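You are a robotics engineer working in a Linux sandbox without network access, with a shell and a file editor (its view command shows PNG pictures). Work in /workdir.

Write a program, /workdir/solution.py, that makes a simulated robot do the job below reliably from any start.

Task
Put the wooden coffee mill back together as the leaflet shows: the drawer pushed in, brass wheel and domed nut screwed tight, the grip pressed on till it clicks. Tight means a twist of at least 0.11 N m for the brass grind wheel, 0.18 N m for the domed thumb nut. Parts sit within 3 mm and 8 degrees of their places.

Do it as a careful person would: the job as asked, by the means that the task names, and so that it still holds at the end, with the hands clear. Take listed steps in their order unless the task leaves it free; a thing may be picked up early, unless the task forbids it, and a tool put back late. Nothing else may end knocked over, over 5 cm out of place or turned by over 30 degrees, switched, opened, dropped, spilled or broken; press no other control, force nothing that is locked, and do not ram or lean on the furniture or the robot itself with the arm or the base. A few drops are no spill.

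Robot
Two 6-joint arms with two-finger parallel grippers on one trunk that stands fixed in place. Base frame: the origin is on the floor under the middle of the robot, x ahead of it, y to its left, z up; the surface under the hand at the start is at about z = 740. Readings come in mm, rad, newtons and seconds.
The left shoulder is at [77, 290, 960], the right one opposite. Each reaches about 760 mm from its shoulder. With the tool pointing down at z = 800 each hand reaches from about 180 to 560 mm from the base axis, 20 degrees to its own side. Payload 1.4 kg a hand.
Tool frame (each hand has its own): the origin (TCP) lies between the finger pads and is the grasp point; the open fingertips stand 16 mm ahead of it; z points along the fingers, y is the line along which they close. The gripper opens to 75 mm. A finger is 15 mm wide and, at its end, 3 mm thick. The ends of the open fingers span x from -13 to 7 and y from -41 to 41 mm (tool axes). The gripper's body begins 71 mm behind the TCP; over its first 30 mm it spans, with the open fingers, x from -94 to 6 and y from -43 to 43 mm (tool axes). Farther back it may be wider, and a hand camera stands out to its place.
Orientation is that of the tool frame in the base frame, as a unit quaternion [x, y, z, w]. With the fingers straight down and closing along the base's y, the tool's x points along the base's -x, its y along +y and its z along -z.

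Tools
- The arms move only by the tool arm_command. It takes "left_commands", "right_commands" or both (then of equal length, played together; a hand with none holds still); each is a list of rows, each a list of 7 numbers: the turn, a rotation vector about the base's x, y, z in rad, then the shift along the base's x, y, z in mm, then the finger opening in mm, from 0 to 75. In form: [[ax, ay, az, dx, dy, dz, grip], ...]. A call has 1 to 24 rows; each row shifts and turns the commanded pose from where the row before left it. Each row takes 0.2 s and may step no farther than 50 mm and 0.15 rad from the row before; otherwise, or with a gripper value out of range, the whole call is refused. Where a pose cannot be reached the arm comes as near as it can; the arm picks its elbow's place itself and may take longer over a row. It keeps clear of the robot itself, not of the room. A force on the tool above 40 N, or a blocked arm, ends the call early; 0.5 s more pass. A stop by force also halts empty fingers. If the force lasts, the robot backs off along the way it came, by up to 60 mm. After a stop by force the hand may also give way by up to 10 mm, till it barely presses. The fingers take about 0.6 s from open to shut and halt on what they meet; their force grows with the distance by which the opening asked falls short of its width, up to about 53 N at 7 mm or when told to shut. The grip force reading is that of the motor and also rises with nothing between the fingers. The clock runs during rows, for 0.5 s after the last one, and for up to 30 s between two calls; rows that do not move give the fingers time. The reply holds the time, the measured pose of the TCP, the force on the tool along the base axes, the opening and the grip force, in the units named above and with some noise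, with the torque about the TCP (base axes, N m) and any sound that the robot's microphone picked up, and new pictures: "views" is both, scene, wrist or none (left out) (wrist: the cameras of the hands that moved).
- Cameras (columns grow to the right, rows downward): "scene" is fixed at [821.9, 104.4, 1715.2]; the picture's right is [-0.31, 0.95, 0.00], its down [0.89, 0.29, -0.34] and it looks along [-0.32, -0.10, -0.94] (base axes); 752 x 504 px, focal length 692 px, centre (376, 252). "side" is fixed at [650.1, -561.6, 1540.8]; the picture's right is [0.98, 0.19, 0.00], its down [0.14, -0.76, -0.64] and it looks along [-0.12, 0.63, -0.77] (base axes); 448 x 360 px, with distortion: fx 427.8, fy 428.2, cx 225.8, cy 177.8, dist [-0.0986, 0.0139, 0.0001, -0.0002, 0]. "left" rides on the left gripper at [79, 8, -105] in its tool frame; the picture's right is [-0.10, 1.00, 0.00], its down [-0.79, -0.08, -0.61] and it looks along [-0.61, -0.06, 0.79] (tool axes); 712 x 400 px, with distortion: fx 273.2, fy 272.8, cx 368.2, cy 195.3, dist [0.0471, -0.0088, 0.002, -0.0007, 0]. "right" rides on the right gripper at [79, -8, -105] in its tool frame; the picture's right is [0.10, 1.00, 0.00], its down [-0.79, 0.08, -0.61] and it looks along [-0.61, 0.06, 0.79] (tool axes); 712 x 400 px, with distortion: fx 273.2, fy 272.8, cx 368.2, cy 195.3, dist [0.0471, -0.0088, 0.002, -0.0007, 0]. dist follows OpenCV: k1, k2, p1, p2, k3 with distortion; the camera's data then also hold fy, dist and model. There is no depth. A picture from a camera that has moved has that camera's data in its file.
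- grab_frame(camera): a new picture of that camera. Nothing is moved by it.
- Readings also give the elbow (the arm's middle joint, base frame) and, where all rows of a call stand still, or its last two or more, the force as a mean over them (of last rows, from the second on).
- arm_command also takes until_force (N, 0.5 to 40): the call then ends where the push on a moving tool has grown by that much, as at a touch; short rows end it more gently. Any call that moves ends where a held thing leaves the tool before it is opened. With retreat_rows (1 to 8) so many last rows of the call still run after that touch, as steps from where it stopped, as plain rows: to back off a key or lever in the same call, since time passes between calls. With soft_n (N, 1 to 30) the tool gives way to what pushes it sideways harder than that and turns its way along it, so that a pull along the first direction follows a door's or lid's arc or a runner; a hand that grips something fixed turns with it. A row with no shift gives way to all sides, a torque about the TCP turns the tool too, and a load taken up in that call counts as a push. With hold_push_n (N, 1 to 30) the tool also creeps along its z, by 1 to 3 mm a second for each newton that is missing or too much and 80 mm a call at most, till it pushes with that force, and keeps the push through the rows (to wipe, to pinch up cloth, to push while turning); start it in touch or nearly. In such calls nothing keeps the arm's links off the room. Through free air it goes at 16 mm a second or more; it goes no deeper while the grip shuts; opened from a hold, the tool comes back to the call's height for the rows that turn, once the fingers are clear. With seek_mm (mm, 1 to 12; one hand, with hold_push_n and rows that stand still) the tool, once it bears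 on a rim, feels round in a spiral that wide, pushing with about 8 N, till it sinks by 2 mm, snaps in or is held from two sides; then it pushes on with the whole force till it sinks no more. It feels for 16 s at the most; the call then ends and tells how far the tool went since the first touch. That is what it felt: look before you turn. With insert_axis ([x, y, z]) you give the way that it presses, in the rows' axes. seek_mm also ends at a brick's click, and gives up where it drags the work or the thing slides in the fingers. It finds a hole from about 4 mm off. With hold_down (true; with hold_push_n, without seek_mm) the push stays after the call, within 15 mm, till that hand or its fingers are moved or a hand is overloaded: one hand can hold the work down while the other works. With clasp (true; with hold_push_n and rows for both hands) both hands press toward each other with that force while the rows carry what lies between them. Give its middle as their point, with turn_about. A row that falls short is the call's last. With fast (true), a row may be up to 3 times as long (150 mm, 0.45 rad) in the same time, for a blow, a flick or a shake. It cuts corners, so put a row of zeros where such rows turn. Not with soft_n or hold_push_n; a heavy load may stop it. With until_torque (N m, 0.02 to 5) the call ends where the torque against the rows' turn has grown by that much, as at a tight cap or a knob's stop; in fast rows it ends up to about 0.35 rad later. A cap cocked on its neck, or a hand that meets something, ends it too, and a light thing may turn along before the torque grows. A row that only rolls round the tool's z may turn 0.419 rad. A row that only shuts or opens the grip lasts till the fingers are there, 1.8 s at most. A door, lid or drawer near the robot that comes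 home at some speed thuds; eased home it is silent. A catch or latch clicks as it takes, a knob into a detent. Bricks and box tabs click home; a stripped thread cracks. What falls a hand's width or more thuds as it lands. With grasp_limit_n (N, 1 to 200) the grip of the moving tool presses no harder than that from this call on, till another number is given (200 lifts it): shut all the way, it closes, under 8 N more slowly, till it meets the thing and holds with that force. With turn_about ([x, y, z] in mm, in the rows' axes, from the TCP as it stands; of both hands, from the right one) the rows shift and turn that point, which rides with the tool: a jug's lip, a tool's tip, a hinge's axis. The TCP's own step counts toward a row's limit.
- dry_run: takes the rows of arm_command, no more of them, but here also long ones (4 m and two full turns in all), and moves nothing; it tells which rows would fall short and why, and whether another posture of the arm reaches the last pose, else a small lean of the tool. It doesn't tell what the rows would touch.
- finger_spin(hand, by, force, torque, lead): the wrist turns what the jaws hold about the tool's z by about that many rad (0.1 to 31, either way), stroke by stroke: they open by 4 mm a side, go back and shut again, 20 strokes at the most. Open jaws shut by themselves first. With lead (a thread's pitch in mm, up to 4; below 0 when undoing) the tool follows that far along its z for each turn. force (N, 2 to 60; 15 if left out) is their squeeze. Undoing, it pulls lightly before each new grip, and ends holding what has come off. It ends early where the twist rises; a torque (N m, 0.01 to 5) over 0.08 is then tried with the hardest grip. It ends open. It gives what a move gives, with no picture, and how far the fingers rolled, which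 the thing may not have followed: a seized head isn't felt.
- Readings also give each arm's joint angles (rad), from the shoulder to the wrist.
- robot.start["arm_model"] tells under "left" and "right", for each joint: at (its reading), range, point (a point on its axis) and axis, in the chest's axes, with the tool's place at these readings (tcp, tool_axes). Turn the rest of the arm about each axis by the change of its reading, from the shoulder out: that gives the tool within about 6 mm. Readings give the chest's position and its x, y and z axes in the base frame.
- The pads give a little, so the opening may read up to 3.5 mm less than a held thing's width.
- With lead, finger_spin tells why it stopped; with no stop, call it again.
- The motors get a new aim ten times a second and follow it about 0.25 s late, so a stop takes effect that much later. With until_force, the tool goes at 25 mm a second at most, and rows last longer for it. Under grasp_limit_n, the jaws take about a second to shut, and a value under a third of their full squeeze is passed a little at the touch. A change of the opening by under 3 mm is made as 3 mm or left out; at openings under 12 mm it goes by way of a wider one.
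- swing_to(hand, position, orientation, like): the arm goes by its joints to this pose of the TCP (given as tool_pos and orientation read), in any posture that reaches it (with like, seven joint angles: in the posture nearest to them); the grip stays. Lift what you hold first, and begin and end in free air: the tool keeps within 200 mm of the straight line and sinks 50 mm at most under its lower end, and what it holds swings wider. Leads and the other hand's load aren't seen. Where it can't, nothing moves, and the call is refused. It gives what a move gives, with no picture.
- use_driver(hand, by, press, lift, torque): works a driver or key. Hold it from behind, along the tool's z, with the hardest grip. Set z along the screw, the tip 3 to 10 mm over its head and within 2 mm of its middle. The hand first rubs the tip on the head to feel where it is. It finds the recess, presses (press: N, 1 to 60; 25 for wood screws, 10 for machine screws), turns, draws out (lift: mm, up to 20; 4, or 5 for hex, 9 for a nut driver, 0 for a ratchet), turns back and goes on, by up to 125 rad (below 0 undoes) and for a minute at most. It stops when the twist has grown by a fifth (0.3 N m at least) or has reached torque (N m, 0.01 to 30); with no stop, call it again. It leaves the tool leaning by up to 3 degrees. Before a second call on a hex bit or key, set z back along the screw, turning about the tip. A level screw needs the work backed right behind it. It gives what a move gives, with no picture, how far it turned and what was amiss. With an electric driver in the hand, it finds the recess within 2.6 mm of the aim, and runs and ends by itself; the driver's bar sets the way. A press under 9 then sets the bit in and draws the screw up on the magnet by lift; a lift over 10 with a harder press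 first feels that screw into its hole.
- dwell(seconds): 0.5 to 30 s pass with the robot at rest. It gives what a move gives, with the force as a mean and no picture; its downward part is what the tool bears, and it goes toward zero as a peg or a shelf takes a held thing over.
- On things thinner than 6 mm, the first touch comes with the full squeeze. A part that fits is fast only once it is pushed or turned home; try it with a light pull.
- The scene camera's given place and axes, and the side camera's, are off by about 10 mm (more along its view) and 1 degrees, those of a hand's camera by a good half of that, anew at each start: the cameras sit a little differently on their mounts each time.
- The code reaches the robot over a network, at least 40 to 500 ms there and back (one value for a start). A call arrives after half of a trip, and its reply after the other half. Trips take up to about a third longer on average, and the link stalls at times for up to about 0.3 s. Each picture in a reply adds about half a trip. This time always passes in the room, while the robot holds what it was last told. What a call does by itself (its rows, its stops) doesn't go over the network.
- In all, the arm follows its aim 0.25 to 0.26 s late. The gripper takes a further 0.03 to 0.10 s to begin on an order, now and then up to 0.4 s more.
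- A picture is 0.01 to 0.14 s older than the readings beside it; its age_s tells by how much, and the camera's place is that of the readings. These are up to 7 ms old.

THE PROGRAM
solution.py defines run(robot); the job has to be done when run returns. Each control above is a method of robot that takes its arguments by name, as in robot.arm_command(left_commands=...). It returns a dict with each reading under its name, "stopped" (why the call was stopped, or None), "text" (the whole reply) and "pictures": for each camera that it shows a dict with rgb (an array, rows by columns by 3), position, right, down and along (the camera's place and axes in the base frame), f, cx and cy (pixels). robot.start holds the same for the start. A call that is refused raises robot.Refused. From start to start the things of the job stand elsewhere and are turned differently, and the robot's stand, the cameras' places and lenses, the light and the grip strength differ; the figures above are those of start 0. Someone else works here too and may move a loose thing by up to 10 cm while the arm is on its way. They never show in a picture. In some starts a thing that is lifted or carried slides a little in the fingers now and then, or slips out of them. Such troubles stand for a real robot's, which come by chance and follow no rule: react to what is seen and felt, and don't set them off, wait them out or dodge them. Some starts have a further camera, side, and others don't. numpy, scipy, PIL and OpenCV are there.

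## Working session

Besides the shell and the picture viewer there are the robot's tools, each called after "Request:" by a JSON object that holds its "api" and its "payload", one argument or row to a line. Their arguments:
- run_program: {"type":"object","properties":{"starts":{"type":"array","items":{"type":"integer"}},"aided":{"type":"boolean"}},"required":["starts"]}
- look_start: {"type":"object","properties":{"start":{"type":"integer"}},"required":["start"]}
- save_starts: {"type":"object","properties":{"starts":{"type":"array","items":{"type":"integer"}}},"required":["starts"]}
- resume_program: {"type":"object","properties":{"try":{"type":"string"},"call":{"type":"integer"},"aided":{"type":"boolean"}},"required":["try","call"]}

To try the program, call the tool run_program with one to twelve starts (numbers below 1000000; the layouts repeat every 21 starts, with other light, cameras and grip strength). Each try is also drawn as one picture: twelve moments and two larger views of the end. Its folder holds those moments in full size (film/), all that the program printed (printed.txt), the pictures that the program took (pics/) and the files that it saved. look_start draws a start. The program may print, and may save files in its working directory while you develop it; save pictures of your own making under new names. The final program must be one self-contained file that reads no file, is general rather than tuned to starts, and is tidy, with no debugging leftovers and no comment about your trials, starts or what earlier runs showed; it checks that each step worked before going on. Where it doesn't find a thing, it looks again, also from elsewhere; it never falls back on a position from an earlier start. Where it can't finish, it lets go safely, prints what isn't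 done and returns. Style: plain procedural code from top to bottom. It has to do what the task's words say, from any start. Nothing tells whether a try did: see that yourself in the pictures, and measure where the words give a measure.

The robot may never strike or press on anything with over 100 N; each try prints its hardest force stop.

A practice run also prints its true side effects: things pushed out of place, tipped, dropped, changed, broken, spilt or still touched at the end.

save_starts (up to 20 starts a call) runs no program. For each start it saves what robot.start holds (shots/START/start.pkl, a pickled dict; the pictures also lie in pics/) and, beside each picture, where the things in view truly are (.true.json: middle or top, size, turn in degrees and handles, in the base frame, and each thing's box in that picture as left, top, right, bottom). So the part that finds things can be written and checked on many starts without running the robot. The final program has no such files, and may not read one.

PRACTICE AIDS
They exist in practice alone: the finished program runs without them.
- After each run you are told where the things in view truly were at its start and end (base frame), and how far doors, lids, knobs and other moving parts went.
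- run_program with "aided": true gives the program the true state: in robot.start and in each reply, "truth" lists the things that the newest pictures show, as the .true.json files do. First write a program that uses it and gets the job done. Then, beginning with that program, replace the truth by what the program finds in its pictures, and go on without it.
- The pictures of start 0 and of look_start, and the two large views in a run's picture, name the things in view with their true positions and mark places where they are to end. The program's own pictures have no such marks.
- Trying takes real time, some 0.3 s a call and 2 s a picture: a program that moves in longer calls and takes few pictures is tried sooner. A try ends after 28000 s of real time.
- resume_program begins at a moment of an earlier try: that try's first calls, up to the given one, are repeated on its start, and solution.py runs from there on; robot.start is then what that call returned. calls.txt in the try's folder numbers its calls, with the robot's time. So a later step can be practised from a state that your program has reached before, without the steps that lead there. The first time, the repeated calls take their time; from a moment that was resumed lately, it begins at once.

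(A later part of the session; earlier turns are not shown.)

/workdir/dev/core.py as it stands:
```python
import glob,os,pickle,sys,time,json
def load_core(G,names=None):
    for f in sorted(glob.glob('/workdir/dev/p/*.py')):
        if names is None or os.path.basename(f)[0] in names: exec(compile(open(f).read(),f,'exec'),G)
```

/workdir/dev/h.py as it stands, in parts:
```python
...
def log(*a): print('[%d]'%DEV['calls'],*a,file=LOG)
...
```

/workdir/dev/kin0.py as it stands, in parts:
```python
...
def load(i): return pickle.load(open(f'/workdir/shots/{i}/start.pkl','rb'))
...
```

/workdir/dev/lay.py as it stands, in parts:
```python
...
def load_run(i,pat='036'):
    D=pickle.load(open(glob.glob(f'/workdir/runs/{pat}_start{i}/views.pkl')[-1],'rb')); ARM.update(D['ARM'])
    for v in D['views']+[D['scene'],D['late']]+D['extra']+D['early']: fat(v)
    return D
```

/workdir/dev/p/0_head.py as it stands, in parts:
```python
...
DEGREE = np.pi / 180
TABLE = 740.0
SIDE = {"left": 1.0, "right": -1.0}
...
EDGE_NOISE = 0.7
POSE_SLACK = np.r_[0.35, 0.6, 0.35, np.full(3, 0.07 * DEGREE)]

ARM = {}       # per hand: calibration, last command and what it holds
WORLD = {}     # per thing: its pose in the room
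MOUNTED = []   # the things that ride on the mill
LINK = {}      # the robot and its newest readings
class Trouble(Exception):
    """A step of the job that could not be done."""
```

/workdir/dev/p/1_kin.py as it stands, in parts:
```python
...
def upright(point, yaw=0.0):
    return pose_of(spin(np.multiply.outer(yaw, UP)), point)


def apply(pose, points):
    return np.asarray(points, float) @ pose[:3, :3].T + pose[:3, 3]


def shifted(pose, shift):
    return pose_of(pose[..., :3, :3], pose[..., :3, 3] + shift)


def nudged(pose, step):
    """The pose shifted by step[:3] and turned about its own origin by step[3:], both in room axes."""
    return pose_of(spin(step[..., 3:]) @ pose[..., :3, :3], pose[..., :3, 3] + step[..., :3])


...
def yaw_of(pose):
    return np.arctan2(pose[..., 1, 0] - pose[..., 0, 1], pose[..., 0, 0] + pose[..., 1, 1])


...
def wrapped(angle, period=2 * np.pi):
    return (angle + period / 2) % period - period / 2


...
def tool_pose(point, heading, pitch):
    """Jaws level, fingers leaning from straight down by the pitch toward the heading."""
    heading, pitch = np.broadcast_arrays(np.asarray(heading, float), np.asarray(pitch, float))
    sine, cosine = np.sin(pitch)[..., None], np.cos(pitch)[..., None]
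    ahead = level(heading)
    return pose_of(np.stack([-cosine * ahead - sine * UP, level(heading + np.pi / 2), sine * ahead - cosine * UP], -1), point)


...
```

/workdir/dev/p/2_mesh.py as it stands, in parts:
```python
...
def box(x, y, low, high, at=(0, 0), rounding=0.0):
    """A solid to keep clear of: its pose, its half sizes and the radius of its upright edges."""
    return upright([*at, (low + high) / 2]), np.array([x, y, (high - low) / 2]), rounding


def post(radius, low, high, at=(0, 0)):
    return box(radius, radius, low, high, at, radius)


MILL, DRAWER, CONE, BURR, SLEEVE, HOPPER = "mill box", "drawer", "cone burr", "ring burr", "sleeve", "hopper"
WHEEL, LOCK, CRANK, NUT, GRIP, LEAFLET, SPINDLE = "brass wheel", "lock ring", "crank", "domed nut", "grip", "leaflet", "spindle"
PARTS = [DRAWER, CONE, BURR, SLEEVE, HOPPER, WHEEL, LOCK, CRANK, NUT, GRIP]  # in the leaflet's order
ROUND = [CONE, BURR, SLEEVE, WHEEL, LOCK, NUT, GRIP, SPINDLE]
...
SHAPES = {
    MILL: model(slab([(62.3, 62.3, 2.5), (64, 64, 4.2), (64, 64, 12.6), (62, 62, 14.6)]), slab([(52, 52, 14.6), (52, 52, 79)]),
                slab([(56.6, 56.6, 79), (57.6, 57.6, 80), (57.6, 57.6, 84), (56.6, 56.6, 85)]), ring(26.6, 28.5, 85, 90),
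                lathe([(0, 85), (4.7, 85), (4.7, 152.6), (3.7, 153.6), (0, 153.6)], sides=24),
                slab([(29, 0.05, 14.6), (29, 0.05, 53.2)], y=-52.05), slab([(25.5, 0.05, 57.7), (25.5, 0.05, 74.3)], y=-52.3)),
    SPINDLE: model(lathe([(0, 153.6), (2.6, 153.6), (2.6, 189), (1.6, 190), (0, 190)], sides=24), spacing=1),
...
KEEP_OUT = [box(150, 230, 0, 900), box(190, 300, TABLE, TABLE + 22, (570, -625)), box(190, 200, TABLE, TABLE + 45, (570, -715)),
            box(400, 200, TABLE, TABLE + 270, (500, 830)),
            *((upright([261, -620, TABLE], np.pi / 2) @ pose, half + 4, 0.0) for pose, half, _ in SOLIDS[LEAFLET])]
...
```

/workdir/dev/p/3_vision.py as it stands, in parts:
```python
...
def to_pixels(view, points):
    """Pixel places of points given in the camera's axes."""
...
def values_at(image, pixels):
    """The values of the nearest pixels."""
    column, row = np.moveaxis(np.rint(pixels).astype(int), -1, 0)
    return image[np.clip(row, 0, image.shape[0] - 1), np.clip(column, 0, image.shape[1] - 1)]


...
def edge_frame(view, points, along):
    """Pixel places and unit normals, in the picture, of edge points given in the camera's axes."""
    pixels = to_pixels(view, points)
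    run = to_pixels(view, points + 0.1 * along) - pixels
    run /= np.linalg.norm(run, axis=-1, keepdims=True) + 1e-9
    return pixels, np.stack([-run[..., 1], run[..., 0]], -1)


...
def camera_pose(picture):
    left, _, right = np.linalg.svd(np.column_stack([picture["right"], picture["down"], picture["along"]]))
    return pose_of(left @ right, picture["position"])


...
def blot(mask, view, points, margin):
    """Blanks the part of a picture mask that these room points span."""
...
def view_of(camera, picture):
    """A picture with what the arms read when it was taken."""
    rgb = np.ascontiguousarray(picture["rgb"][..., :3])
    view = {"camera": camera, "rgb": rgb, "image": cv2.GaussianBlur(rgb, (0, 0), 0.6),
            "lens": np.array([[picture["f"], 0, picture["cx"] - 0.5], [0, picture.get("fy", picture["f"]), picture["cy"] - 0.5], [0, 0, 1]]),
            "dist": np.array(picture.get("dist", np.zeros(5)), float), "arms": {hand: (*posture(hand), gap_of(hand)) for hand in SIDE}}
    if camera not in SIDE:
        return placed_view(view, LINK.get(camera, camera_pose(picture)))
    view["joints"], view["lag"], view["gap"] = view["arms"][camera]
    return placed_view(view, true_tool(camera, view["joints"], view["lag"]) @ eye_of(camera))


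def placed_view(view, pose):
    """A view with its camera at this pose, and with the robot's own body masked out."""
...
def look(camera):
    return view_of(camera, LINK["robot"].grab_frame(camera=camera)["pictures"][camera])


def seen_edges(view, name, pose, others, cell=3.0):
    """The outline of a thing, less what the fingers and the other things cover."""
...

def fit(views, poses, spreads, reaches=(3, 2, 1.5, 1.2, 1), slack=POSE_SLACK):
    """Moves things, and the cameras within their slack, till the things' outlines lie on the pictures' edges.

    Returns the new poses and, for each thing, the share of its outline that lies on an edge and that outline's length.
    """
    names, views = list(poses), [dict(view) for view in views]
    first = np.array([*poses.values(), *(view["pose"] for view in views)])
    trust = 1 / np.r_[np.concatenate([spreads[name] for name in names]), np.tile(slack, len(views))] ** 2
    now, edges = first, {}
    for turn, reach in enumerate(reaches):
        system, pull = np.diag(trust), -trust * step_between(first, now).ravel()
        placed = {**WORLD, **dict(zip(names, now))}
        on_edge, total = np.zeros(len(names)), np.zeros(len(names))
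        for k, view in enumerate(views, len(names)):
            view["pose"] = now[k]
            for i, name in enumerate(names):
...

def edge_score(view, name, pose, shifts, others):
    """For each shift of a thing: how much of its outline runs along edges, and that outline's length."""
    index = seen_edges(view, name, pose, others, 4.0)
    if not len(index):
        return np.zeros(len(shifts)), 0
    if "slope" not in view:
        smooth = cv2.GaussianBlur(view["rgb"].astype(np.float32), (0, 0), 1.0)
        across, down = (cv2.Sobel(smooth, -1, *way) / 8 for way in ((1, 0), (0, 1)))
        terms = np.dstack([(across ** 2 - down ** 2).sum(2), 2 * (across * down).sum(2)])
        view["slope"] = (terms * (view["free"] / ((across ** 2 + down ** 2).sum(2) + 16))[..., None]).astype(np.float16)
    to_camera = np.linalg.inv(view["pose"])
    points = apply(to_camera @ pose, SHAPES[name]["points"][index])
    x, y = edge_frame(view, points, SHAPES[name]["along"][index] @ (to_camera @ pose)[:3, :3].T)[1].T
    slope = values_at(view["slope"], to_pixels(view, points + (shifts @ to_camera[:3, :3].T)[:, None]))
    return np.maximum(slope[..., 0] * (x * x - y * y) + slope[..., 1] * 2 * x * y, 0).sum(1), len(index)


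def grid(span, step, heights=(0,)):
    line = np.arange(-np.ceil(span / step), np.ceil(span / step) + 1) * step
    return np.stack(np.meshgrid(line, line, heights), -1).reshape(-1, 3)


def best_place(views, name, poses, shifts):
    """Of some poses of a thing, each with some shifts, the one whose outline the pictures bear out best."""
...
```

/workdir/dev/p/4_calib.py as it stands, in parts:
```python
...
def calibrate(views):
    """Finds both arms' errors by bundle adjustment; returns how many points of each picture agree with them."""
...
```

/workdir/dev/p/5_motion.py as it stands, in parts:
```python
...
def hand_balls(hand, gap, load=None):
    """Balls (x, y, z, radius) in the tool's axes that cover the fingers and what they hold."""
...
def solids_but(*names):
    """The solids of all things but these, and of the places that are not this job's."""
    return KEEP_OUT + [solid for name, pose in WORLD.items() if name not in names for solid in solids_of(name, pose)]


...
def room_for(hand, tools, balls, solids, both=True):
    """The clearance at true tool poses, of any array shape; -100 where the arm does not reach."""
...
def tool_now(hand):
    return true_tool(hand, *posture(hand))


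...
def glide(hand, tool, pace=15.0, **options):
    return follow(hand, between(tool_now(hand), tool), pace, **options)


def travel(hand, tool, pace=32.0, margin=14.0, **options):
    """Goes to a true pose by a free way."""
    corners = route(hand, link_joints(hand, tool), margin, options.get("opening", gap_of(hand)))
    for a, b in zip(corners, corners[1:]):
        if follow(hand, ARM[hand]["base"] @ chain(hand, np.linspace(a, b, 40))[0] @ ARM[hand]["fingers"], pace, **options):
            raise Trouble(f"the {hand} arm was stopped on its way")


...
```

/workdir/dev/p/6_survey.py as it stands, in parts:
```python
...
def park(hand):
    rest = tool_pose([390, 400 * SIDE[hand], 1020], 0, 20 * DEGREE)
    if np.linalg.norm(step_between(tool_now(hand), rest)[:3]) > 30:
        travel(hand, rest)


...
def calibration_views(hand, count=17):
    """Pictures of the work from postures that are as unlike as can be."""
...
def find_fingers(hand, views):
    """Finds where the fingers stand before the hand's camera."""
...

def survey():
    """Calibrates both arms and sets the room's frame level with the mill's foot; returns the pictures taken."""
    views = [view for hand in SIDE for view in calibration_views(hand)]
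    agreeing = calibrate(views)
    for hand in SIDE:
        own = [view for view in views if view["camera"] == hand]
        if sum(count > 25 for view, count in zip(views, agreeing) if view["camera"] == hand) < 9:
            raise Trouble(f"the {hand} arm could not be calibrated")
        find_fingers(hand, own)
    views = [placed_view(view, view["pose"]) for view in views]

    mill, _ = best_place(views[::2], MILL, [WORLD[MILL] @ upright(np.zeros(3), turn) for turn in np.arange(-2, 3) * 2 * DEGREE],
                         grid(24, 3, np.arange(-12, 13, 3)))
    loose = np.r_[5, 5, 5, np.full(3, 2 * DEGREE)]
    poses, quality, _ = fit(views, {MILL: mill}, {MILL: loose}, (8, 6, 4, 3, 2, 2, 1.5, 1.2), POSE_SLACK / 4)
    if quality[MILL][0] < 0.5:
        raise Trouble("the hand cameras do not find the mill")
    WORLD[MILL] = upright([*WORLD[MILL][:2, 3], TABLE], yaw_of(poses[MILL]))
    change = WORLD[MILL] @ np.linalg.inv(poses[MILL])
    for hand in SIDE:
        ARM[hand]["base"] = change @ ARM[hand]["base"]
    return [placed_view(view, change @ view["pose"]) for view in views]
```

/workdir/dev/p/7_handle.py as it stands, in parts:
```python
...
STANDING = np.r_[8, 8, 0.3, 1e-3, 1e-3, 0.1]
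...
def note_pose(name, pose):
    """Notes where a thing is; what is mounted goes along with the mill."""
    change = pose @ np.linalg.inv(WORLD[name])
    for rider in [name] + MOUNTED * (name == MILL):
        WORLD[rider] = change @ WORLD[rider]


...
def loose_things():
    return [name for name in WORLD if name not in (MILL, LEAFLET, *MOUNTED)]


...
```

View /workdir/v/a.png

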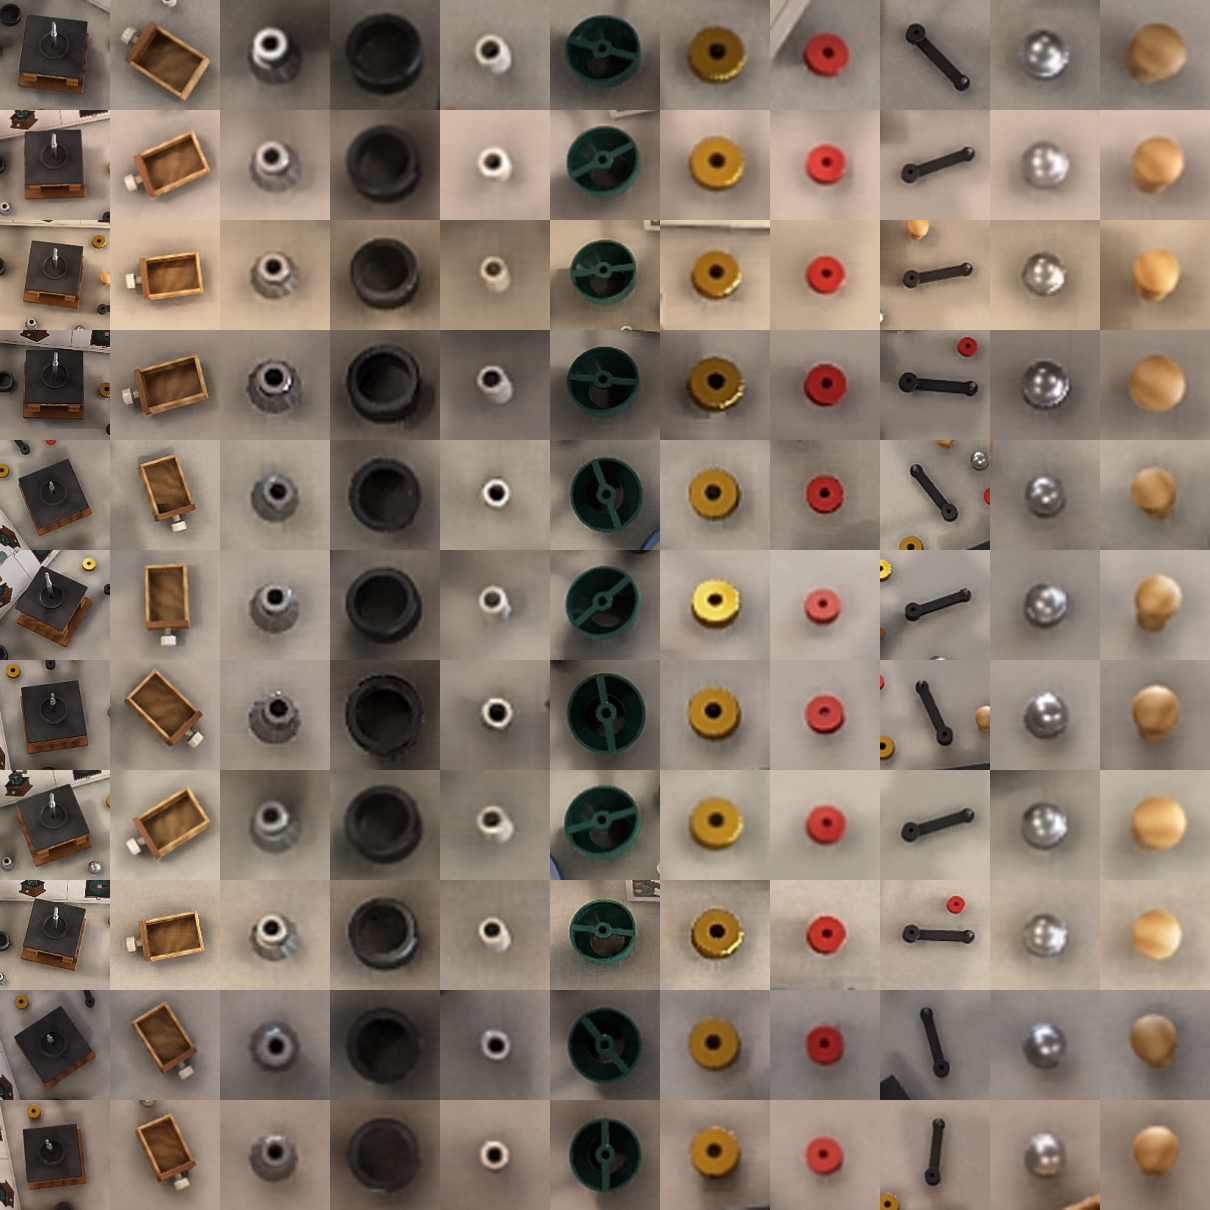

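```bash
cd /workdir/dev; cp -r p old/p_ctx4; python3 - <<'EOF'
s=open('p/3_vision.py').read()
s=s.replace('''    if camera not in SIDE:
        return placed_view(view, LINK.get(camera, camera_pose(picture)))
    view["joints"], view["lag"], view["gap"] = view["arms"][camera]
''','''    if camera not in SIDE:
        view["slack"] = SCENE_SLACK / (15 if camera in LINK else 1)
        return placed_view(view, LINK.get(camera, camera_pose(picture)))
    view["joints"], view["lag"], view["gap"], view["slack"] = *view["arms"][camera], POSE_SLACK
''')
s=s.replace("def fit(views, poses, spreads, reaches=(3, 2, 1.5, 1.2, 1), slack=POSE_SLACK):","def fit(views, poses, spreads, reaches):")
s=s.replace("np.r_[np.concatenate([spreads[name] for name in names]), np.tile(slack, len(views))] ** 2","np.concatenate([spreads[name] for name in names] + [view[\"slack\"] for view in views]) ** 2")
a=s.index('def edge_score'); b=s.index('def grid')
s=s[:a]+'''def slope_map(view, mask):
    """Per pixel, the doubled direction of the picture's edge there, scaled by how clear that edge is."""
    smooth = cv2.GaussianBlur(view["rgb"].astype(np.float32), (0, 0), 1.0)
    across, down = (cv2.Sobel(smooth, -1, *way) / 8 for way in ((1, 0), (0, 1)))
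    terms = np.dstack([(across ** 2 - down ** 2).sum(2), 2 * (across * down).sum(2)])
    return (terms * (mask / ((across ** 2 + down ** 2).sum(2) + 16))[..., None]).astype(np.float16)


def sampled(view, image, points, shifts):
    """For each shift of some room points, what an image of the view holds where they come to lie; yields it in parts."""
    to_camera = np.linalg.inv(view["pose"])
    for part in np.array_split(shifts, len(shifts) * len(points) // 60000 + 1):
        yield values_at(image, to_pixels(view, apply(to_camera, points) + (part @ to_camera[:3, :3].T)[:, None]))


def edge_score(view, name, pose, shifts, others):
    """For each shift of a thing: how much of its outline runs along edges, and that outline's length."""
    index = seen_edges(view, name, pose, others, 4.0)
    if not len(index):
        return np.zeros(len(shifts)), 0
    if "slope" not in view:
        view["slope"] = slope_map(view, view["free"])
    place, points = np.linalg.inv(view["pose"]) @ pose, SHAPES[name]["points"][index]
    x, y = edge_frame(view, apply(place, points), SHAPES[name]["along"][index] @ place[:3, :3].T)[1].T
    return np.concatenate([np.maximum(slope[..., 0] * (x * x - y * y) + slope[..., 1] * 2 * x * y, 0).sum(1)
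                           for slope in sampled(view, view["slope"], apply(pose, points), shifts)]), len(index)


'''+s[b:]
open('p/3_vision.py','w').write(s)
s=open('p/0_head.py').read()
s=s.replace('''POSE_SLACK = np.r_[0.35, 0.6, 0.35, np.full(3, 0.07 * DEGREE)]
''','''POSE_SLACK = np.r_[0.35, 0.6, 0.35, np.full(3, 0.07 * DEGREE)]
SCENE_SLACK = np.r_[15, 15, 25, np.full(3, 1.2 * DEGREE)]
''')
open('p/0_head.py','w').write(s)
EOF
cat > p/9_find.py <<'EOF'
# ---------------------------------------------------------------- finding things

# Per thing, in logarithms of its colour over the table's: how bright it is, its red over green and its green over blue.
COLOUR = {MILL: (-1.12, 0.04, -0.03), DRAWER: (-0.58, 0.28, 0.35), CONE: (-0.44, 0, 0), BURR: (-1.33, 0, 0), SLEEVE: (0, 0, 0),
          HOPPER: (-1.4, -0.53, 0.07), WHEEL: (-0.5, 0.23, 0.95), LOCK: (-0.65, 0.9, 0.05), CRANK: (-1.22, 0.02, -0.05),
          NUT: (-0.34, 0, -0.03), GRIP: (-0.23, 0.2, 0.34)}
YAWS = {MILL: np.arange(46, 136, 4), DRAWER: np.arange(0, 360, 6), CRANK: np.arange(0, 360, 6), HOPPER: np.arange(0, 180, 12)}


def table_spots(step):
    spots = grid(420, step) + [580, 0, TABLE]
    return spots[abs(spots[:, 0] - 580) < 290]


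def surface_of(name, count=40):
    """Points spread evenly over a thing's faces."""
    triangles, random = SHAPES[name]["triangles"], np.random.default_rng(0)
    area = np.linalg.norm(np.cross(triangles[:, 1] - triangles[:, 0], triangles[:, 2] - triangles[:, 0]), axis=1)
    return np.einsum("nk,nkj->nj", random.dirichlet(np.ones(3), count), triangles[random.choice(len(area), count, p=area / area.sum())])


def likeness_map(view, name, mask):
    """Per pixel, how well the picture has a thing's colour."""
    spots = grid(200, 10) + [600, 0, TABLE]
    colours, clear = (next(sampled(view, image, spots, np.zeros((1, 3))))[0] for image in (view["image"], mask))
    ratio = np.log((view["image"] + np.float32(6)) / (np.median(colours[clear > 0] if clear.any() else colours, axis=0) + 6))
    tint = ratio @ [[1 / 3, 1, 0], [1 / 3, -1, 1], [1 / 3, 0, -1]]
    spread = np.r_[0.45, 0.09 + 0.35 * np.abs(COLOUR[name][1:])]
    return (np.exp(-0.5 * (((tint - COLOUR[name]) / spread) ** 2).sum(2)) * mask).astype(np.float32)


def sightings(view, name, count=4):
    """Poses on the table at which a picture shows something like a thing, with how well it does; the best first."""
    mask = view["free"].copy()
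    for other, pose in WORLD.items():
        if other != name:
            blot(mask, view, apply(pose, SHAPES[other]["points"][::3]), 1)
    likeness, surface = likeness_map(view, name, mask), surface_of(name)
    middle = surface.mean(0) * [1, 1, 0]
    spots = table_spots(4 if name == MILL else 2.5)
    near = cv2.GaussianBlur(likeness, (0, 0), 4)
    spots = spots[np.concatenate(list(sampled(view, near, surface.mean(0)[None] - middle, spots)))[:, 0] > (0.3 if name == MILL else 0.12)]
    view = {**view, "slope": slope_map(view, mask), "free": np.ones_like(mask), "fingers": {}}
    tiles = np.rint(spots[:, :2] / 140) @ [1, 99]
    scores, yaws = np.zeros(len(spots)), np.zeros(len(spots))
    for tile in np.unique(tiles):
        inside = np.where(tiles == tile)[0]
        centre = spots[inside].mean(0)
        for yaw in YAWS.get(name, np.zeros(1)) * DEGREE:
            pose, shifts = upright(centre, yaw) @ upright(-middle), spots[inside] - centre
            edges, length = edge_score(view, name, pose, shifts, {})
            colour = np.concatenate([part.mean(1) for part in sampled(view, likeness, apply(pose, surface), shifts)])
            score = edges / (length + 5) * np.sqrt(colour)
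            yaws[inside[score > scores[inside]]] = yaw
            scores[inside] = np.maximum(scores[inside], score)
    found = []
    while len(found) < count and scores.max(initial=0) > 0:
        best = scores.argmax()
        found.append((scores[best], upright(spots[best], yaws[best]) @ upright(-middle)))
        scores[np.linalg.norm(spots - spots[best], axis=1) < 22] = 0
    return found


def find_leaflet(view):
    """The leaflet stands between the robot and the work, and faces the work."""
    shifts = grid(120, 4)
    return best_place([view], LEAFLET, upright([275, 0, TABLE], np.arange(66, 115, 2) * DEGREE), shifts[abs(shifts[:, 0]) < 55])


EOF
cat > t25.py <<'EOF'
from lay import *
for i in (0,2,3,4,5,6,9,11,13,15,18)[int(sys.argv[1])::2]:
    D=load_run(i); T=pickle.load(open('/workdir/runs/036_start%d/ck_cal.pkl'%i,'rb'))['WORLD']; WORLD.clear(); v=D['scene']; t=time.time()
    f=sightings(v,MILL); WORLD[MILL]=f[0][1]; off=(WORLD[MILL]-T[MILL])[:3,3]
    L,s=find_leaflet(v); WORLD[LEAFLET]=L
    out='%2d mill %s %.0f %s | leaf %.2f %s %.0f (%.0fs)\n  '%(i,off[:2],np.degrees(yaw_of(WORLD[MILL])-yaw_of(T[MILL])),np.array([x[0]*100 for x in f[:2]]).astype(int),s,((L-T[LEAFLET])[:3,3]-off)[:2],np.degrees(yaw_of(L)-yaw_of(T[LEAFLET])),time.time()-t)
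    v=D['late']; v=placed_view(v,shifted(v['pose'],-off)); WORLD[MILL]=T[MILL]; WORLD[LEAFLET]=T[LEAFLET]; t=time.time()
    for n in (HOPPER,DRAWER,BURR,CRANK,WHEEL,LOCK,GRIP,CONE,NUT,SLEEVE):
        f=sightings(v,n); e=[np.linalg.norm((x[1]-T[n])[:3,3]) for x in f]; k=int(np.argmin(e)); WORLD[n]=f[k][1]
        out+=' %s%s %.0f/%.0f e%.0f'%(n[:4] if n!=NUT else 'nut','!'*k,f[k][0]*100,max([x[0] for j,x in enumerate(f) if j!=k]+[0])*100,e[k])+('' if n in ROUND else ' y%.0f'%np.degrees(wrapped(yaw_of(f[k][1])-yaw_of(T[n]),np.pi if n==HOPPER else 2*np.pi)))
    print(out,'%.0fs'%(time.time()-t),flush=True)
EOF
(python3 t25.py 0 > /tmp/a.txt 2>&1 &  python3 t25.py 1 > /tmp/b.txt 2>&1; wait); cat /tmp/a.txt /tmp/b.txt
```

```text
 0 mill [-8.3  9.8] 0 [44 25] | leaf 0.72 [ 0.1 10.7] -2 (2s)
   hopp 54/13 e3 y3 draw 57/44 e3 y0 ring 53/19 e2 cran 70/34 e4 y-1 bras 48/25 e3 lock 64/27 e8 grip 49/13 e7 cone! 39/40 e0 nut 46/36 e2 slee 55/32 e3 4s
 3 mill [ 18.3 -10.4] -2 [47 35] | leaf 0.70 [-5.4  0.9] -1 (1s)
   hopp 54/14 e5 y-3 draw 61/47 e4 y-3 ring 59/22 e2 cran 60/33 e4 y0 bras 48/22 e5 lock 59/25 e8 grip 43/20 e4 cone! 48/51 e2 nut 55/47 e5 slee 51/31 e3 4s
 5 mill [-1.8 -4.9] -1 [53 25] | leaf 0.66 [ 1.6 -1. ] -1 (1s)
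   hopp 46/16 e2 y-4 draw 60/43 e2 y-1 ring 62/28 e0 cran 64/36 e6 y2 bras 61/27 e5 lock 59/24 e4 grip 47/14 e7 cone 60/49 e2 nut 48/36 e5 slee 53/35 e3 3s
 9 mill [ 15.2 -33.4] -0 [49 29] | leaf 0.64 [1.7 1. ] -0 (1s)
   hopp 47/13 e4 y1 draw 57/44 e5 y1 ring 57/24 e1 cran 65/35 e5 y-1 bras 62/25 e4 lock 57/8 e7 grip 45/14 e3 cone 55/49 e3 nut 49/38 e4 slee 51/34 e3 4s
13 mill [-12.7   4.6] -2 [52 29] | leaf 0.73 [ 6.5 -1.9] -0 (1s)
   hopp 50/13 e1 y-2 draw 64/44 e2 y-2 ring 56/21 e2 cran 65/33 e1 y-1 bras 56/24 e1 lock 54/28 e1 grip 49/22 e1 cone 46/46 e2 nut 46/41 e12 slee 55/30 e3 3s
18 mill [-16.7  -4.2] -2 [50 28] | leaf 0.67 [-1.3 -2.4] -0 (1s)
   hopp 50/15 e2 y-6 draw 59/45 e4 y1 ring 57/18 e3 cran 63/37 e4 y1 bras 56/25 e6 lock 58/24 e4 grip 41/20 e3 cone 51/38 e1 nut!! 36/41 e6 slee 55/30 e3 4s
 2 mill [-5.7 14.7] 1 [44 32] | leaf 0.78 [-0.4 -4.2] -0 (1s)
   hopp 58/15 e1 y0 draw 64/52 e3 y-1 ring 65/22 e3 cran 67/34 e3 y-2 bras 59/26 e2 lock 63/27 e1 grip 59/21 e2 cone 55/52 e1 nut 59/51 e0 slee 52/30 e2 4s
 4 mill [6.5 9.4] -1 [43 30] | leaf 0.85 [ 1.1 -0.3] 0 (2s)
   hopp 51/13 e2 y-6 draw 53/45 e1 y2 ring 51/18 e2 cran!!! 26/63 e1 y167 bras 47/29 e2 lock 51/26 e2 grip 57/17 e2 cone 50/46 e2 nut 47/43 e1 slee 61/30 e2 4s
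 6 mill [13.6 13.2] -0 [48 31] | leaf 0.72 [2.6 0.2] 1 (2s)
   hopp 47/15 e3 y-8 draw 59/44 e5 y3 ring 61/26 e2 cran!!! 29/61 e1 y-140 bras 39/27 e2 lock 48/26 e2 grip 47/22 e4 cone 50/47 e3 nut 47/45 e2 slee 42/32 e4 4s
11 mill [9.4 1.8] -2 [44 30] | leaf 0.73 [3.7 1.9] -2 (2s)
   hopp 51/17 e4 y-6 draw 62/49 e6 y-2 ring 61/23 e2 cran 63/35 e8 y1 bras 59/26 e5 lock 58/27 e8 grip 55/19 e7 cone 51/48 e5 nut 48/43 e8 slee 56/33 e4 4s
15 mill [ 9.7 11.7] -3 [47 24] | leaf 0.60 [3.7 1.2] 2 (2s)
   hopp 47/13 e5 y-2 draw 60/44 e3 y-0 ring 59/16 e3 cran 63/33 e1 y-1 bras 60/28 e2 lock 56/24 e2 grip 45/16 e2 cone 58/39 e5 nut 44/41 e3 slee 58/27 e5 4s
```

```bash
cd /workdir/dev; cat > t26.py <<'EOF'
from lay import *
for i in (0,2,3,4,5,6,9,11,13,15,18)[int(sys.argv[1])::2]:
    D=load_run(i); T=pickle.load(open('/workdir/runs/036_start%d/ck_cal.pkl'%i,'rb'))['WORLD']; WORLD.clear(); WORLD.update({n:T[n] for n in T if n not in(CONE,NUT,SLEEVE)})
    v=placed_view(D['late'],pickle.load(open('/workdir/runs/036_start%d/scene_pose.pkl'%i,'rb'))); v['slack']=SCENE_SLACK/15; views=D['views'][::3]; t=time.time(); out='%2d'%i
    for w in views: w['slack']=POSE_SLACK/4
    for n in (CONE,NUT,SLEEVE):
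        out+=' | '+n[:4]
        for s,P in sightings(v,n,3):
            who=min(T,key=lambda k:np.linalg.norm((T[k]-P)[:3,3])); who=who[:2] if np.linalg.norm((T[who]-P)[:3,3])<20 else '??'
            Q,s2=best_place(views,n,[P],grid(12,1.5)); q=fit(views,{n:Q},{n:STANDING},(2,1.5,1.2,1))[1][n][0]
            q1=fit([v],{n:P},{n:STANDING},(3,2,1.5,1.2,1,1))[1][n][0]
            out+=' %s:%.0f,%.0f,%.0f,%.0f'%(who,s*100,q1*100,s2*100,q*100)
    print(out,'%.0fs'%(time.time()-t),flush=True)
EOF
(python3 t26.py 0 > /tmp/a.txt 2>&1 &  python3 t26.py 1 > /tmp/b.txt 2>&1; wait); cat /tmp/a.txt /tmp/b.txt
```

```text
 0 | cone co:41,91,64,83 do:39,51,48,39 ??:34,37,31,24 | dome do:45,90,62,92 sl:37,47,34,40 co:35,52,34,31 | slee sl:51,92,63,85 co:36,65,47,36 do:35,43,40,57 2s
 3 | cone do:49,46,49,44 co:43,72,70,93 ??:42,58,25,18 | dome do:50,92,67,91 ??:49,44,25,60 co:46,70,44,53 | slee sl:54,100,53,75 do:39,61,37,58 co:35,89,47,52 2s
 5 | cone co:58,89,66,84 do:46,71,44,47 ??:39,41,30,23 | dome do:50,88,62,83 co:49,78,45,53 sl:36,64,32,33 | slee sl:51,88,59,89 co:37,87,46,45 do:33,72,44,61 2s
 9 | cone co:58,94,68,80 do:52,68,44,44 sl:41,38,40,43 | dome co:50,66,45,49 do:47,100,67,71 ??:41,62,21,11 | slee sl:50,100,65,88 do:35,56,41,62 ??:34,52,20,31 2s
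13 | cone do:44,65,48,38 co:43,94,72,80 ??:43,48,29,0 | dome do:50,92,66,76 ??:46,42,28,0 co:40,62,39,43 | slee sl:46,95,63,74 co:37,70,47,44 do:36,89,42,54 2s
18 | cone co:57,89,56,63 ??:38,41,0,0 do:34,52,36,39 | dome co:50,74,42,47 ??:41,29,0,0 sl:36,38,39,33 | slee sl:53,100,63,80 do:35,53,40,62 co:34,65,44,44 1s
 2 | cone do:49,76,56,42 co:49,86,68,85 ??:47,43,3,1 | dome do:57,67,73,91 ??:53,43,4,0 co:47,63,44,54 | slee sl:51,89,50,73 do:46,56,46,58 co:37,52,42,43 2s
 4 | cone co:50,92,63,84 ??:45,47,6,0 do:42,72,47,46 | dome do:51,100,65,79 co:47,80,47,51 ??:40,41,8,0 | slee sl:55,91,45,84 co:37,80,44,49 do:36,74,39,55 2s
 6 | cone do:48,68,48,42 co:45,85,69,82 ??:44,67,0,0 | dome do:48,100,69,82 co:44,61,46,56 ??:43,34,0,0 | slee co:38,73,41,40 sl:38,100,54,71 do:34,60,43,56 2s
11 | cone do:49,63,42,47 co:49,90,63,87 ??:43,44,0,0 | dome do:50,74,65,87 co:48,76,40,57 ??:47,67,0,0 | slee sl:52,100,73,91 do:35,70,42,54 co:32,88,45,54 2s
15 | cone co:63,95,60,81 ??:42,42,0,0 do:38,51,46,38 | dome co:61,88,37,33 do:45,83,67,85 ??:41,44,0,0 | slee sl:52,100,44,46 co:45,72,51,48 do:32,75,42,48 2s
```

```bash
cd /workdir/dev; python3 - <<'EOF'
s=open('p/3_vision.py').read()
s=s.replace('''    if "slope" not in view:
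        view["slope"] = slope_map(view, view["free"])
    place, points''','''    if "slope" not in view:
        view["slope"] = slope_map(view, view["free"])
    index = index[::len(index) // 160 + 1]
    place, points''')
open('p/3_vision.py','w').write(s)

s=open('p/6_survey.py').read()
a=s.index('def survey')
s=s[:a]+'''def calibrate_arms():
    """Calibrates both arms while the things' places are known only roughly; returns the pictures taken."""
    rough = [box(320, 450, TABLE, TABLE + 30, (610, 0)), post(95, TABLE, TABLE + 85, WORLD[MILL][:2, 3]),
             post(25, TABLE, TABLE + 195, WORLD[MILL][:2, 3])]
    KEEP_OUT.extend(rough)
    views = [view for hand in SIDE for view in calibration_views(hand)]
    del KEEP_OUT[-len(rough):]
    agreeing = calibrate(views)
    for hand in SIDE:
        own = [view for view in views if view["camera"] == hand]
        if sum(count > 25 for view, count in zip(views, agreeing) if view["camera"] == hand) < 9:
            raise Trouble(f"the {hand} arm could not be calibrated")
        find_fingers(hand, own)
    return [placed_view({**view, "slack": POSE_SLACK / 4}, view["pose"]) for view in views]


def level_on_mill(views):
    """Finds the mill in the hands' pictures and sets the room's frame level with its foot; returns the views in that frame."""
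    turned = WORLD[MILL] @ upright(np.zeros(3), np.arange(-1, 2) * 3 * DEGREE)
    mill, _ = best_place(views[::4], MILL, turned, grid(54, 3, np.arange(-12, 13, 4)))
    mill = fit(views[::2], {MILL: mill}, {MILL: np.r_[5, 5, 5, np.full(3, 2 * DEGREE)]}, (8, 6, 4, 3, 2, 2))[0][MILL]
    mill, _ = best_place(views, MILL, mill @ upright(np.zeros(3), np.arange(4) * np.pi / 2), np.zeros((1, 3)))
    poses, quality, _ = fit(views, {MILL: mill}, {MILL: np.r_[5, 5, 5, np.full(3, 2 * DEGREE)]}, (3, 2, 1.5, 1.2))
    if quality[MILL][0] < 0.45:
        raise Trouble("the hand cameras do not find the mill")
    WORLD[MILL] = upright([*poses[MILL][:2, 3], TABLE], yaw_of(poses[MILL]))
    change = WORLD[MILL] @ np.linalg.inv(poses[MILL])
    for hand in SIDE:
        ARM[hand]["base"] = change @ ARM[hand]["base"]
    return [placed_view(view, change @ view["pose"]) for view in views]


def find_all(views, scene):
    """Finds the leaflet and the parts, and from all of them where the scene camera truly is."""
    seen, _ = best_place([scene], MILL, [WORLD[MILL]], grid(60, 1.5))
    scene = placed_view(scene, shifted(scene["pose"], WORLD[MILL][:3, 3] - seen[:3, 3]))
    WORLD[LEAFLET] = fit(views, {LEAFLET: find_leaflet(scene)}, {LEAFLET: STANDING}, (12, 9, 6, 4, 3, 2, 1.5, 1.2))[0][LEAFLET]
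    for name in EASIEST_FIRST:
        locate(name, [scene], views[::3])
    spreads = {name: STANDING * [1, 1, 1, 1, 1, 0.01 if name in ROUND else 1] for name in WORLD}
    poses, _, cameras = fit([scene] + views, dict(WORLD), spreads, (6, 4, 3, 2, 1.5, 1.2))
    WORLD.update(poses)
    LINK["scene"] = cameras[0]


def survey():
    """Gets to know the arms, the cameras and the things on the table."""
    for hand in SIDE:
        glide(hand, tool_pose(tool_now(hand)[:3, 3] + [30, 0, 35], 0, 20 * DEGREE), 25)
    for hand in SIDE:
        park(hand)
    scene = look("scene")
    for _, pose in sightings(scene, MILL, 1):
        WORLD[MILL], WORLD[LEAFLET] = pose, find_leaflet(scene)
    if MILL not in WORLD:
        raise Trouble("the mill is not seen")
    views = level_on_mill(calibrate_arms())
    find_all(views, look("scene"))
    WORLD[SPINDLE] = WORLD[MILL]
    MOUNTED.append(SPINDLE)


'''
open('p/6_survey.py','w').write(s)

s=open('p/9_find.py').read()
s=s.replace('''

def table_spots''','''EASIEST_FIRST = [HOPPER, DRAWER, BURR, CRANK, WHEEL, LOCK, GRIP, CONE, NUT, SLEEVE]


def table_spots''',1)
s=s.replace('''        if other != name:
            blot(''','''        if other != name and (name != MILL or other not in MOUNTED):
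            blot(''')
s=s.replace('''shifts[abs(shifts[:, 0]) < 55])
''','''shifts[abs(shifts[:, 0]) < 55])[0]


def locate(name, overviews, closeups):
    """Finds a thing on the table: of its sightings in some pictures, the one that further pictures bear out; returns whether it did."""
    best = (LEAST_MERIT, None)
    for view in overviews:
        for score, pose in sightings(view, name):
            if score > best[0]:
                pose, _ = best_place(closeups, name, [pose], grid(15, 1.5))
                poses, quality, _ = fit([view] + closeups, {name: pose}, {name: STANDING}, (4, 3, 2, 1.5, 1.2, 1))
                share, length = quality[name]
                best = max(best, (score * share * length / (length + 60), poses[name]), key=lambda choice: choice[0])
    if best[1] is not None:
        note_pose(name, best[1])
    return best[1] is not None


def overlook(hand):
    """Pictures of the table from above, from several places."""
    views = []
    for x, y, heading in ((470, 260, 0), (520, 110, -20), (430, 150, -60), (560, 230, -70)):
        tool = tool_pose([x, y * SIDE[hand], 1010], heading * SIDE[hand] * DEGREE, 12 * DEGREE)
        if room_for(hand, tool, hand_balls(hand, 75), solids_but()) > 20:
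            travel(hand, tool, opening=75, rest=2)
            views.append(look(hand))
    park(hand)
    return views


def review():
    """With both arms parked, looks whether the things are still where they were, and finds those that are not."""
    scene = look("scene")
    WORLD[SPINDLE] = WORLD[MILL]
    lost = [name for name in EASIEST_FIRST if name not in WORLD]
    for name in [MILL] + loose_things():
        note_pose(name, upright([*WORLD[name][:2, 3], TABLE], yaw_of(WORLD[name])))
        poses, quality, _ = fit([scene], {name: WORLD[name]}, {name: STANDING * [0.3, 0.3, 1, 1, 1, 0.3]}, (3, 2, 1.5, 1.2))
        if quality[name][0] > 0.55:
            note_pose(name, poses[name])
        elif quality[name][1] > 15:
            lost.append(name)
    if lost:
        closeups = [view for hand in SIDE for view in overlook(hand)]
        for name in lost:
            if name != MILL:
                WORLD.pop(name, None)
        for name in sorted(lost, key=([MILL] + EASIEST_FIRST).index):
            if not (locate(name, [scene], closeups) or locate(name, closeups, closeups)):
                print(f"The {name} is not seen on the table.")
''')
s=s.replace('''EASIEST_FIRST = [''','''LEAST_MERIT = 0.15
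EASIEST_FIRST = [''',1)
open('p/9_find.py','w').write(s)
s=open('p/7_handle.py').read()
s=s.replace('''    change = pose @ np.linalg.inv(WORLD[name])
    for rider in [name] + MOUNTED * (name == MILL):
        WORLD[rider] = change @ WORLD[rider]
''','''    for rider in MOUNTED * (name == MILL):
        WORLD[rider] = pose @ np.linalg.inv(WORLD[MILL]) @ WORLD[rider]
    WORLD[name] = pose
''')
open('p/7_handle.py','w').write(s)
EOF
cat > t27.py <<'EOF'
from lay import *
import resource
r=np.random.default_rng(5)
for i in (0,2,3,4,5,6,9,11,13,15,18)[int(sys.argv[1])::2]:
    D=load_run(i); T=pickle.load(open('/workdir/runs/036_start%d/ck_cal.pkl'%i,'rb'))['WORLD']; WORLD.clear(); t=time.time()
    G=nudged(np.eye(4),np.r_[r.normal(0,6,3),r.normal(0,.003,3)])
    views=[placed_view({**w,'slack':POSE_SLACK/4},G@w['pose']) for w in D.pop('views')]
    WORLD[MILL]=sightings(D['scene'],MILL,1)[0][1]; WORLD[LEAFLET]=find_leaflet(D['scene']); p0=views[0]['pose']
    views=level_on_mill(views); G=views[0]['pose']@np.linalg.inv(p0)@G; t1=time.time()
    find_all(views,{**D['late'],'slack':SCENE_SLACK})
    print(i,'%.0f+%.0fs'%(t1-t,time.time()-t1),np.array([np.linalg.norm((WORLD[n]-G@T[n])[:3,3]) if n in WORLD else -1 for n in [MILL,LEAFLET]+PARTS]),np.array([np.degrees(wrapped(yaw_of(WORLD[n])-yaw_of(G@T[n]),np.pi if n==HOPPER else 2*np.pi)) for n in (MILL,LEAFLET,DRAWER,HOPPER,CRANK)]),resource.getrusage(0).ru_maxrss//1000,flush=True)
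    del views,D
EOF
(python3 t27.py 0 > /tmp/a.txt 2>&1 &  python3 t27.py 1 > /tmp/b.txt 2>&1; wait); cat /tmp/a.txt /tmp/b.txt
```

```text
0 11+18s [ 0.   4.5  0.   0.1  0.1  0.   0.1  0.1 -1.   0.1  0.1  1.2] [ 0.  -0.6  0.   0.   0. ] 235
3 7+18s [0.1 2.5 0.  0.1 0.1 0.  0.1 0.1 0.1 0.1 0.1 0.1] [-0. -0.  0. -0.  0.] 245
5 7+18s [0.1 1.4 0.1 0.1 0.1 0.1 0.2 0.1 0.2 0.1 0.2 0.2] [0.  0.3 0.  0.  0. ] 245
9 7+20s [0.1 1.3 0.9 0.1 0.1 0.1 0.1 0.1 0.3 0.1 0.1 0.1] [-0.   0.1 -0.4  0.   0. ] 245
13 9+20s [0.1 1.1 0.5 0.  0.1 0.2 0.1 0.1 0.1 0.2 0.1 0.1] [-0.   0.1  0.3 -0.  -0.1] 246
18 5+12s [0.  3.3 0.4 0.1 0.2 0.1 0.2 0.1 0.2 0.1 1.9 0.2] [ 0.   0.2  0.1 -0.7  0. ] 246
2 10+18s [ 0.1  0.4  0.1  0.1  0.1  0.1  0.1  0.2  0.3 75.2  0.1  0.2] [ -0.    0.1   0.1  -0.1 179.6] 237
4 6+18s [0.  0.2 0.2 0.1 0.1 0.1 0.1 0.  0.1 0.1 0.1 0.1] [ 0. -0. -0. -0. -0.] 245
6 7+20s [0.1 0.8 0.5 0.1 0.1 0.1 0.2 0.1 0.7 0.1 0.1 0.2] [ 0.   0.1  0.3 -0.1  0. ] 246
11 8+19s [0.1 0.4 0.1 0.1 0.2 0.1 0.1 0.1 0.3 0.1 0.1 0.1] [-0.  -0.4 -0.  -2.2  0. ] 246
15 8+20s [ 0.   0.3  0.1  0.1  0.1 -1.   0.1  0.   0.3  0.   0.1  0.1] [0.  0.  0.1 0.  0. ] 247
```

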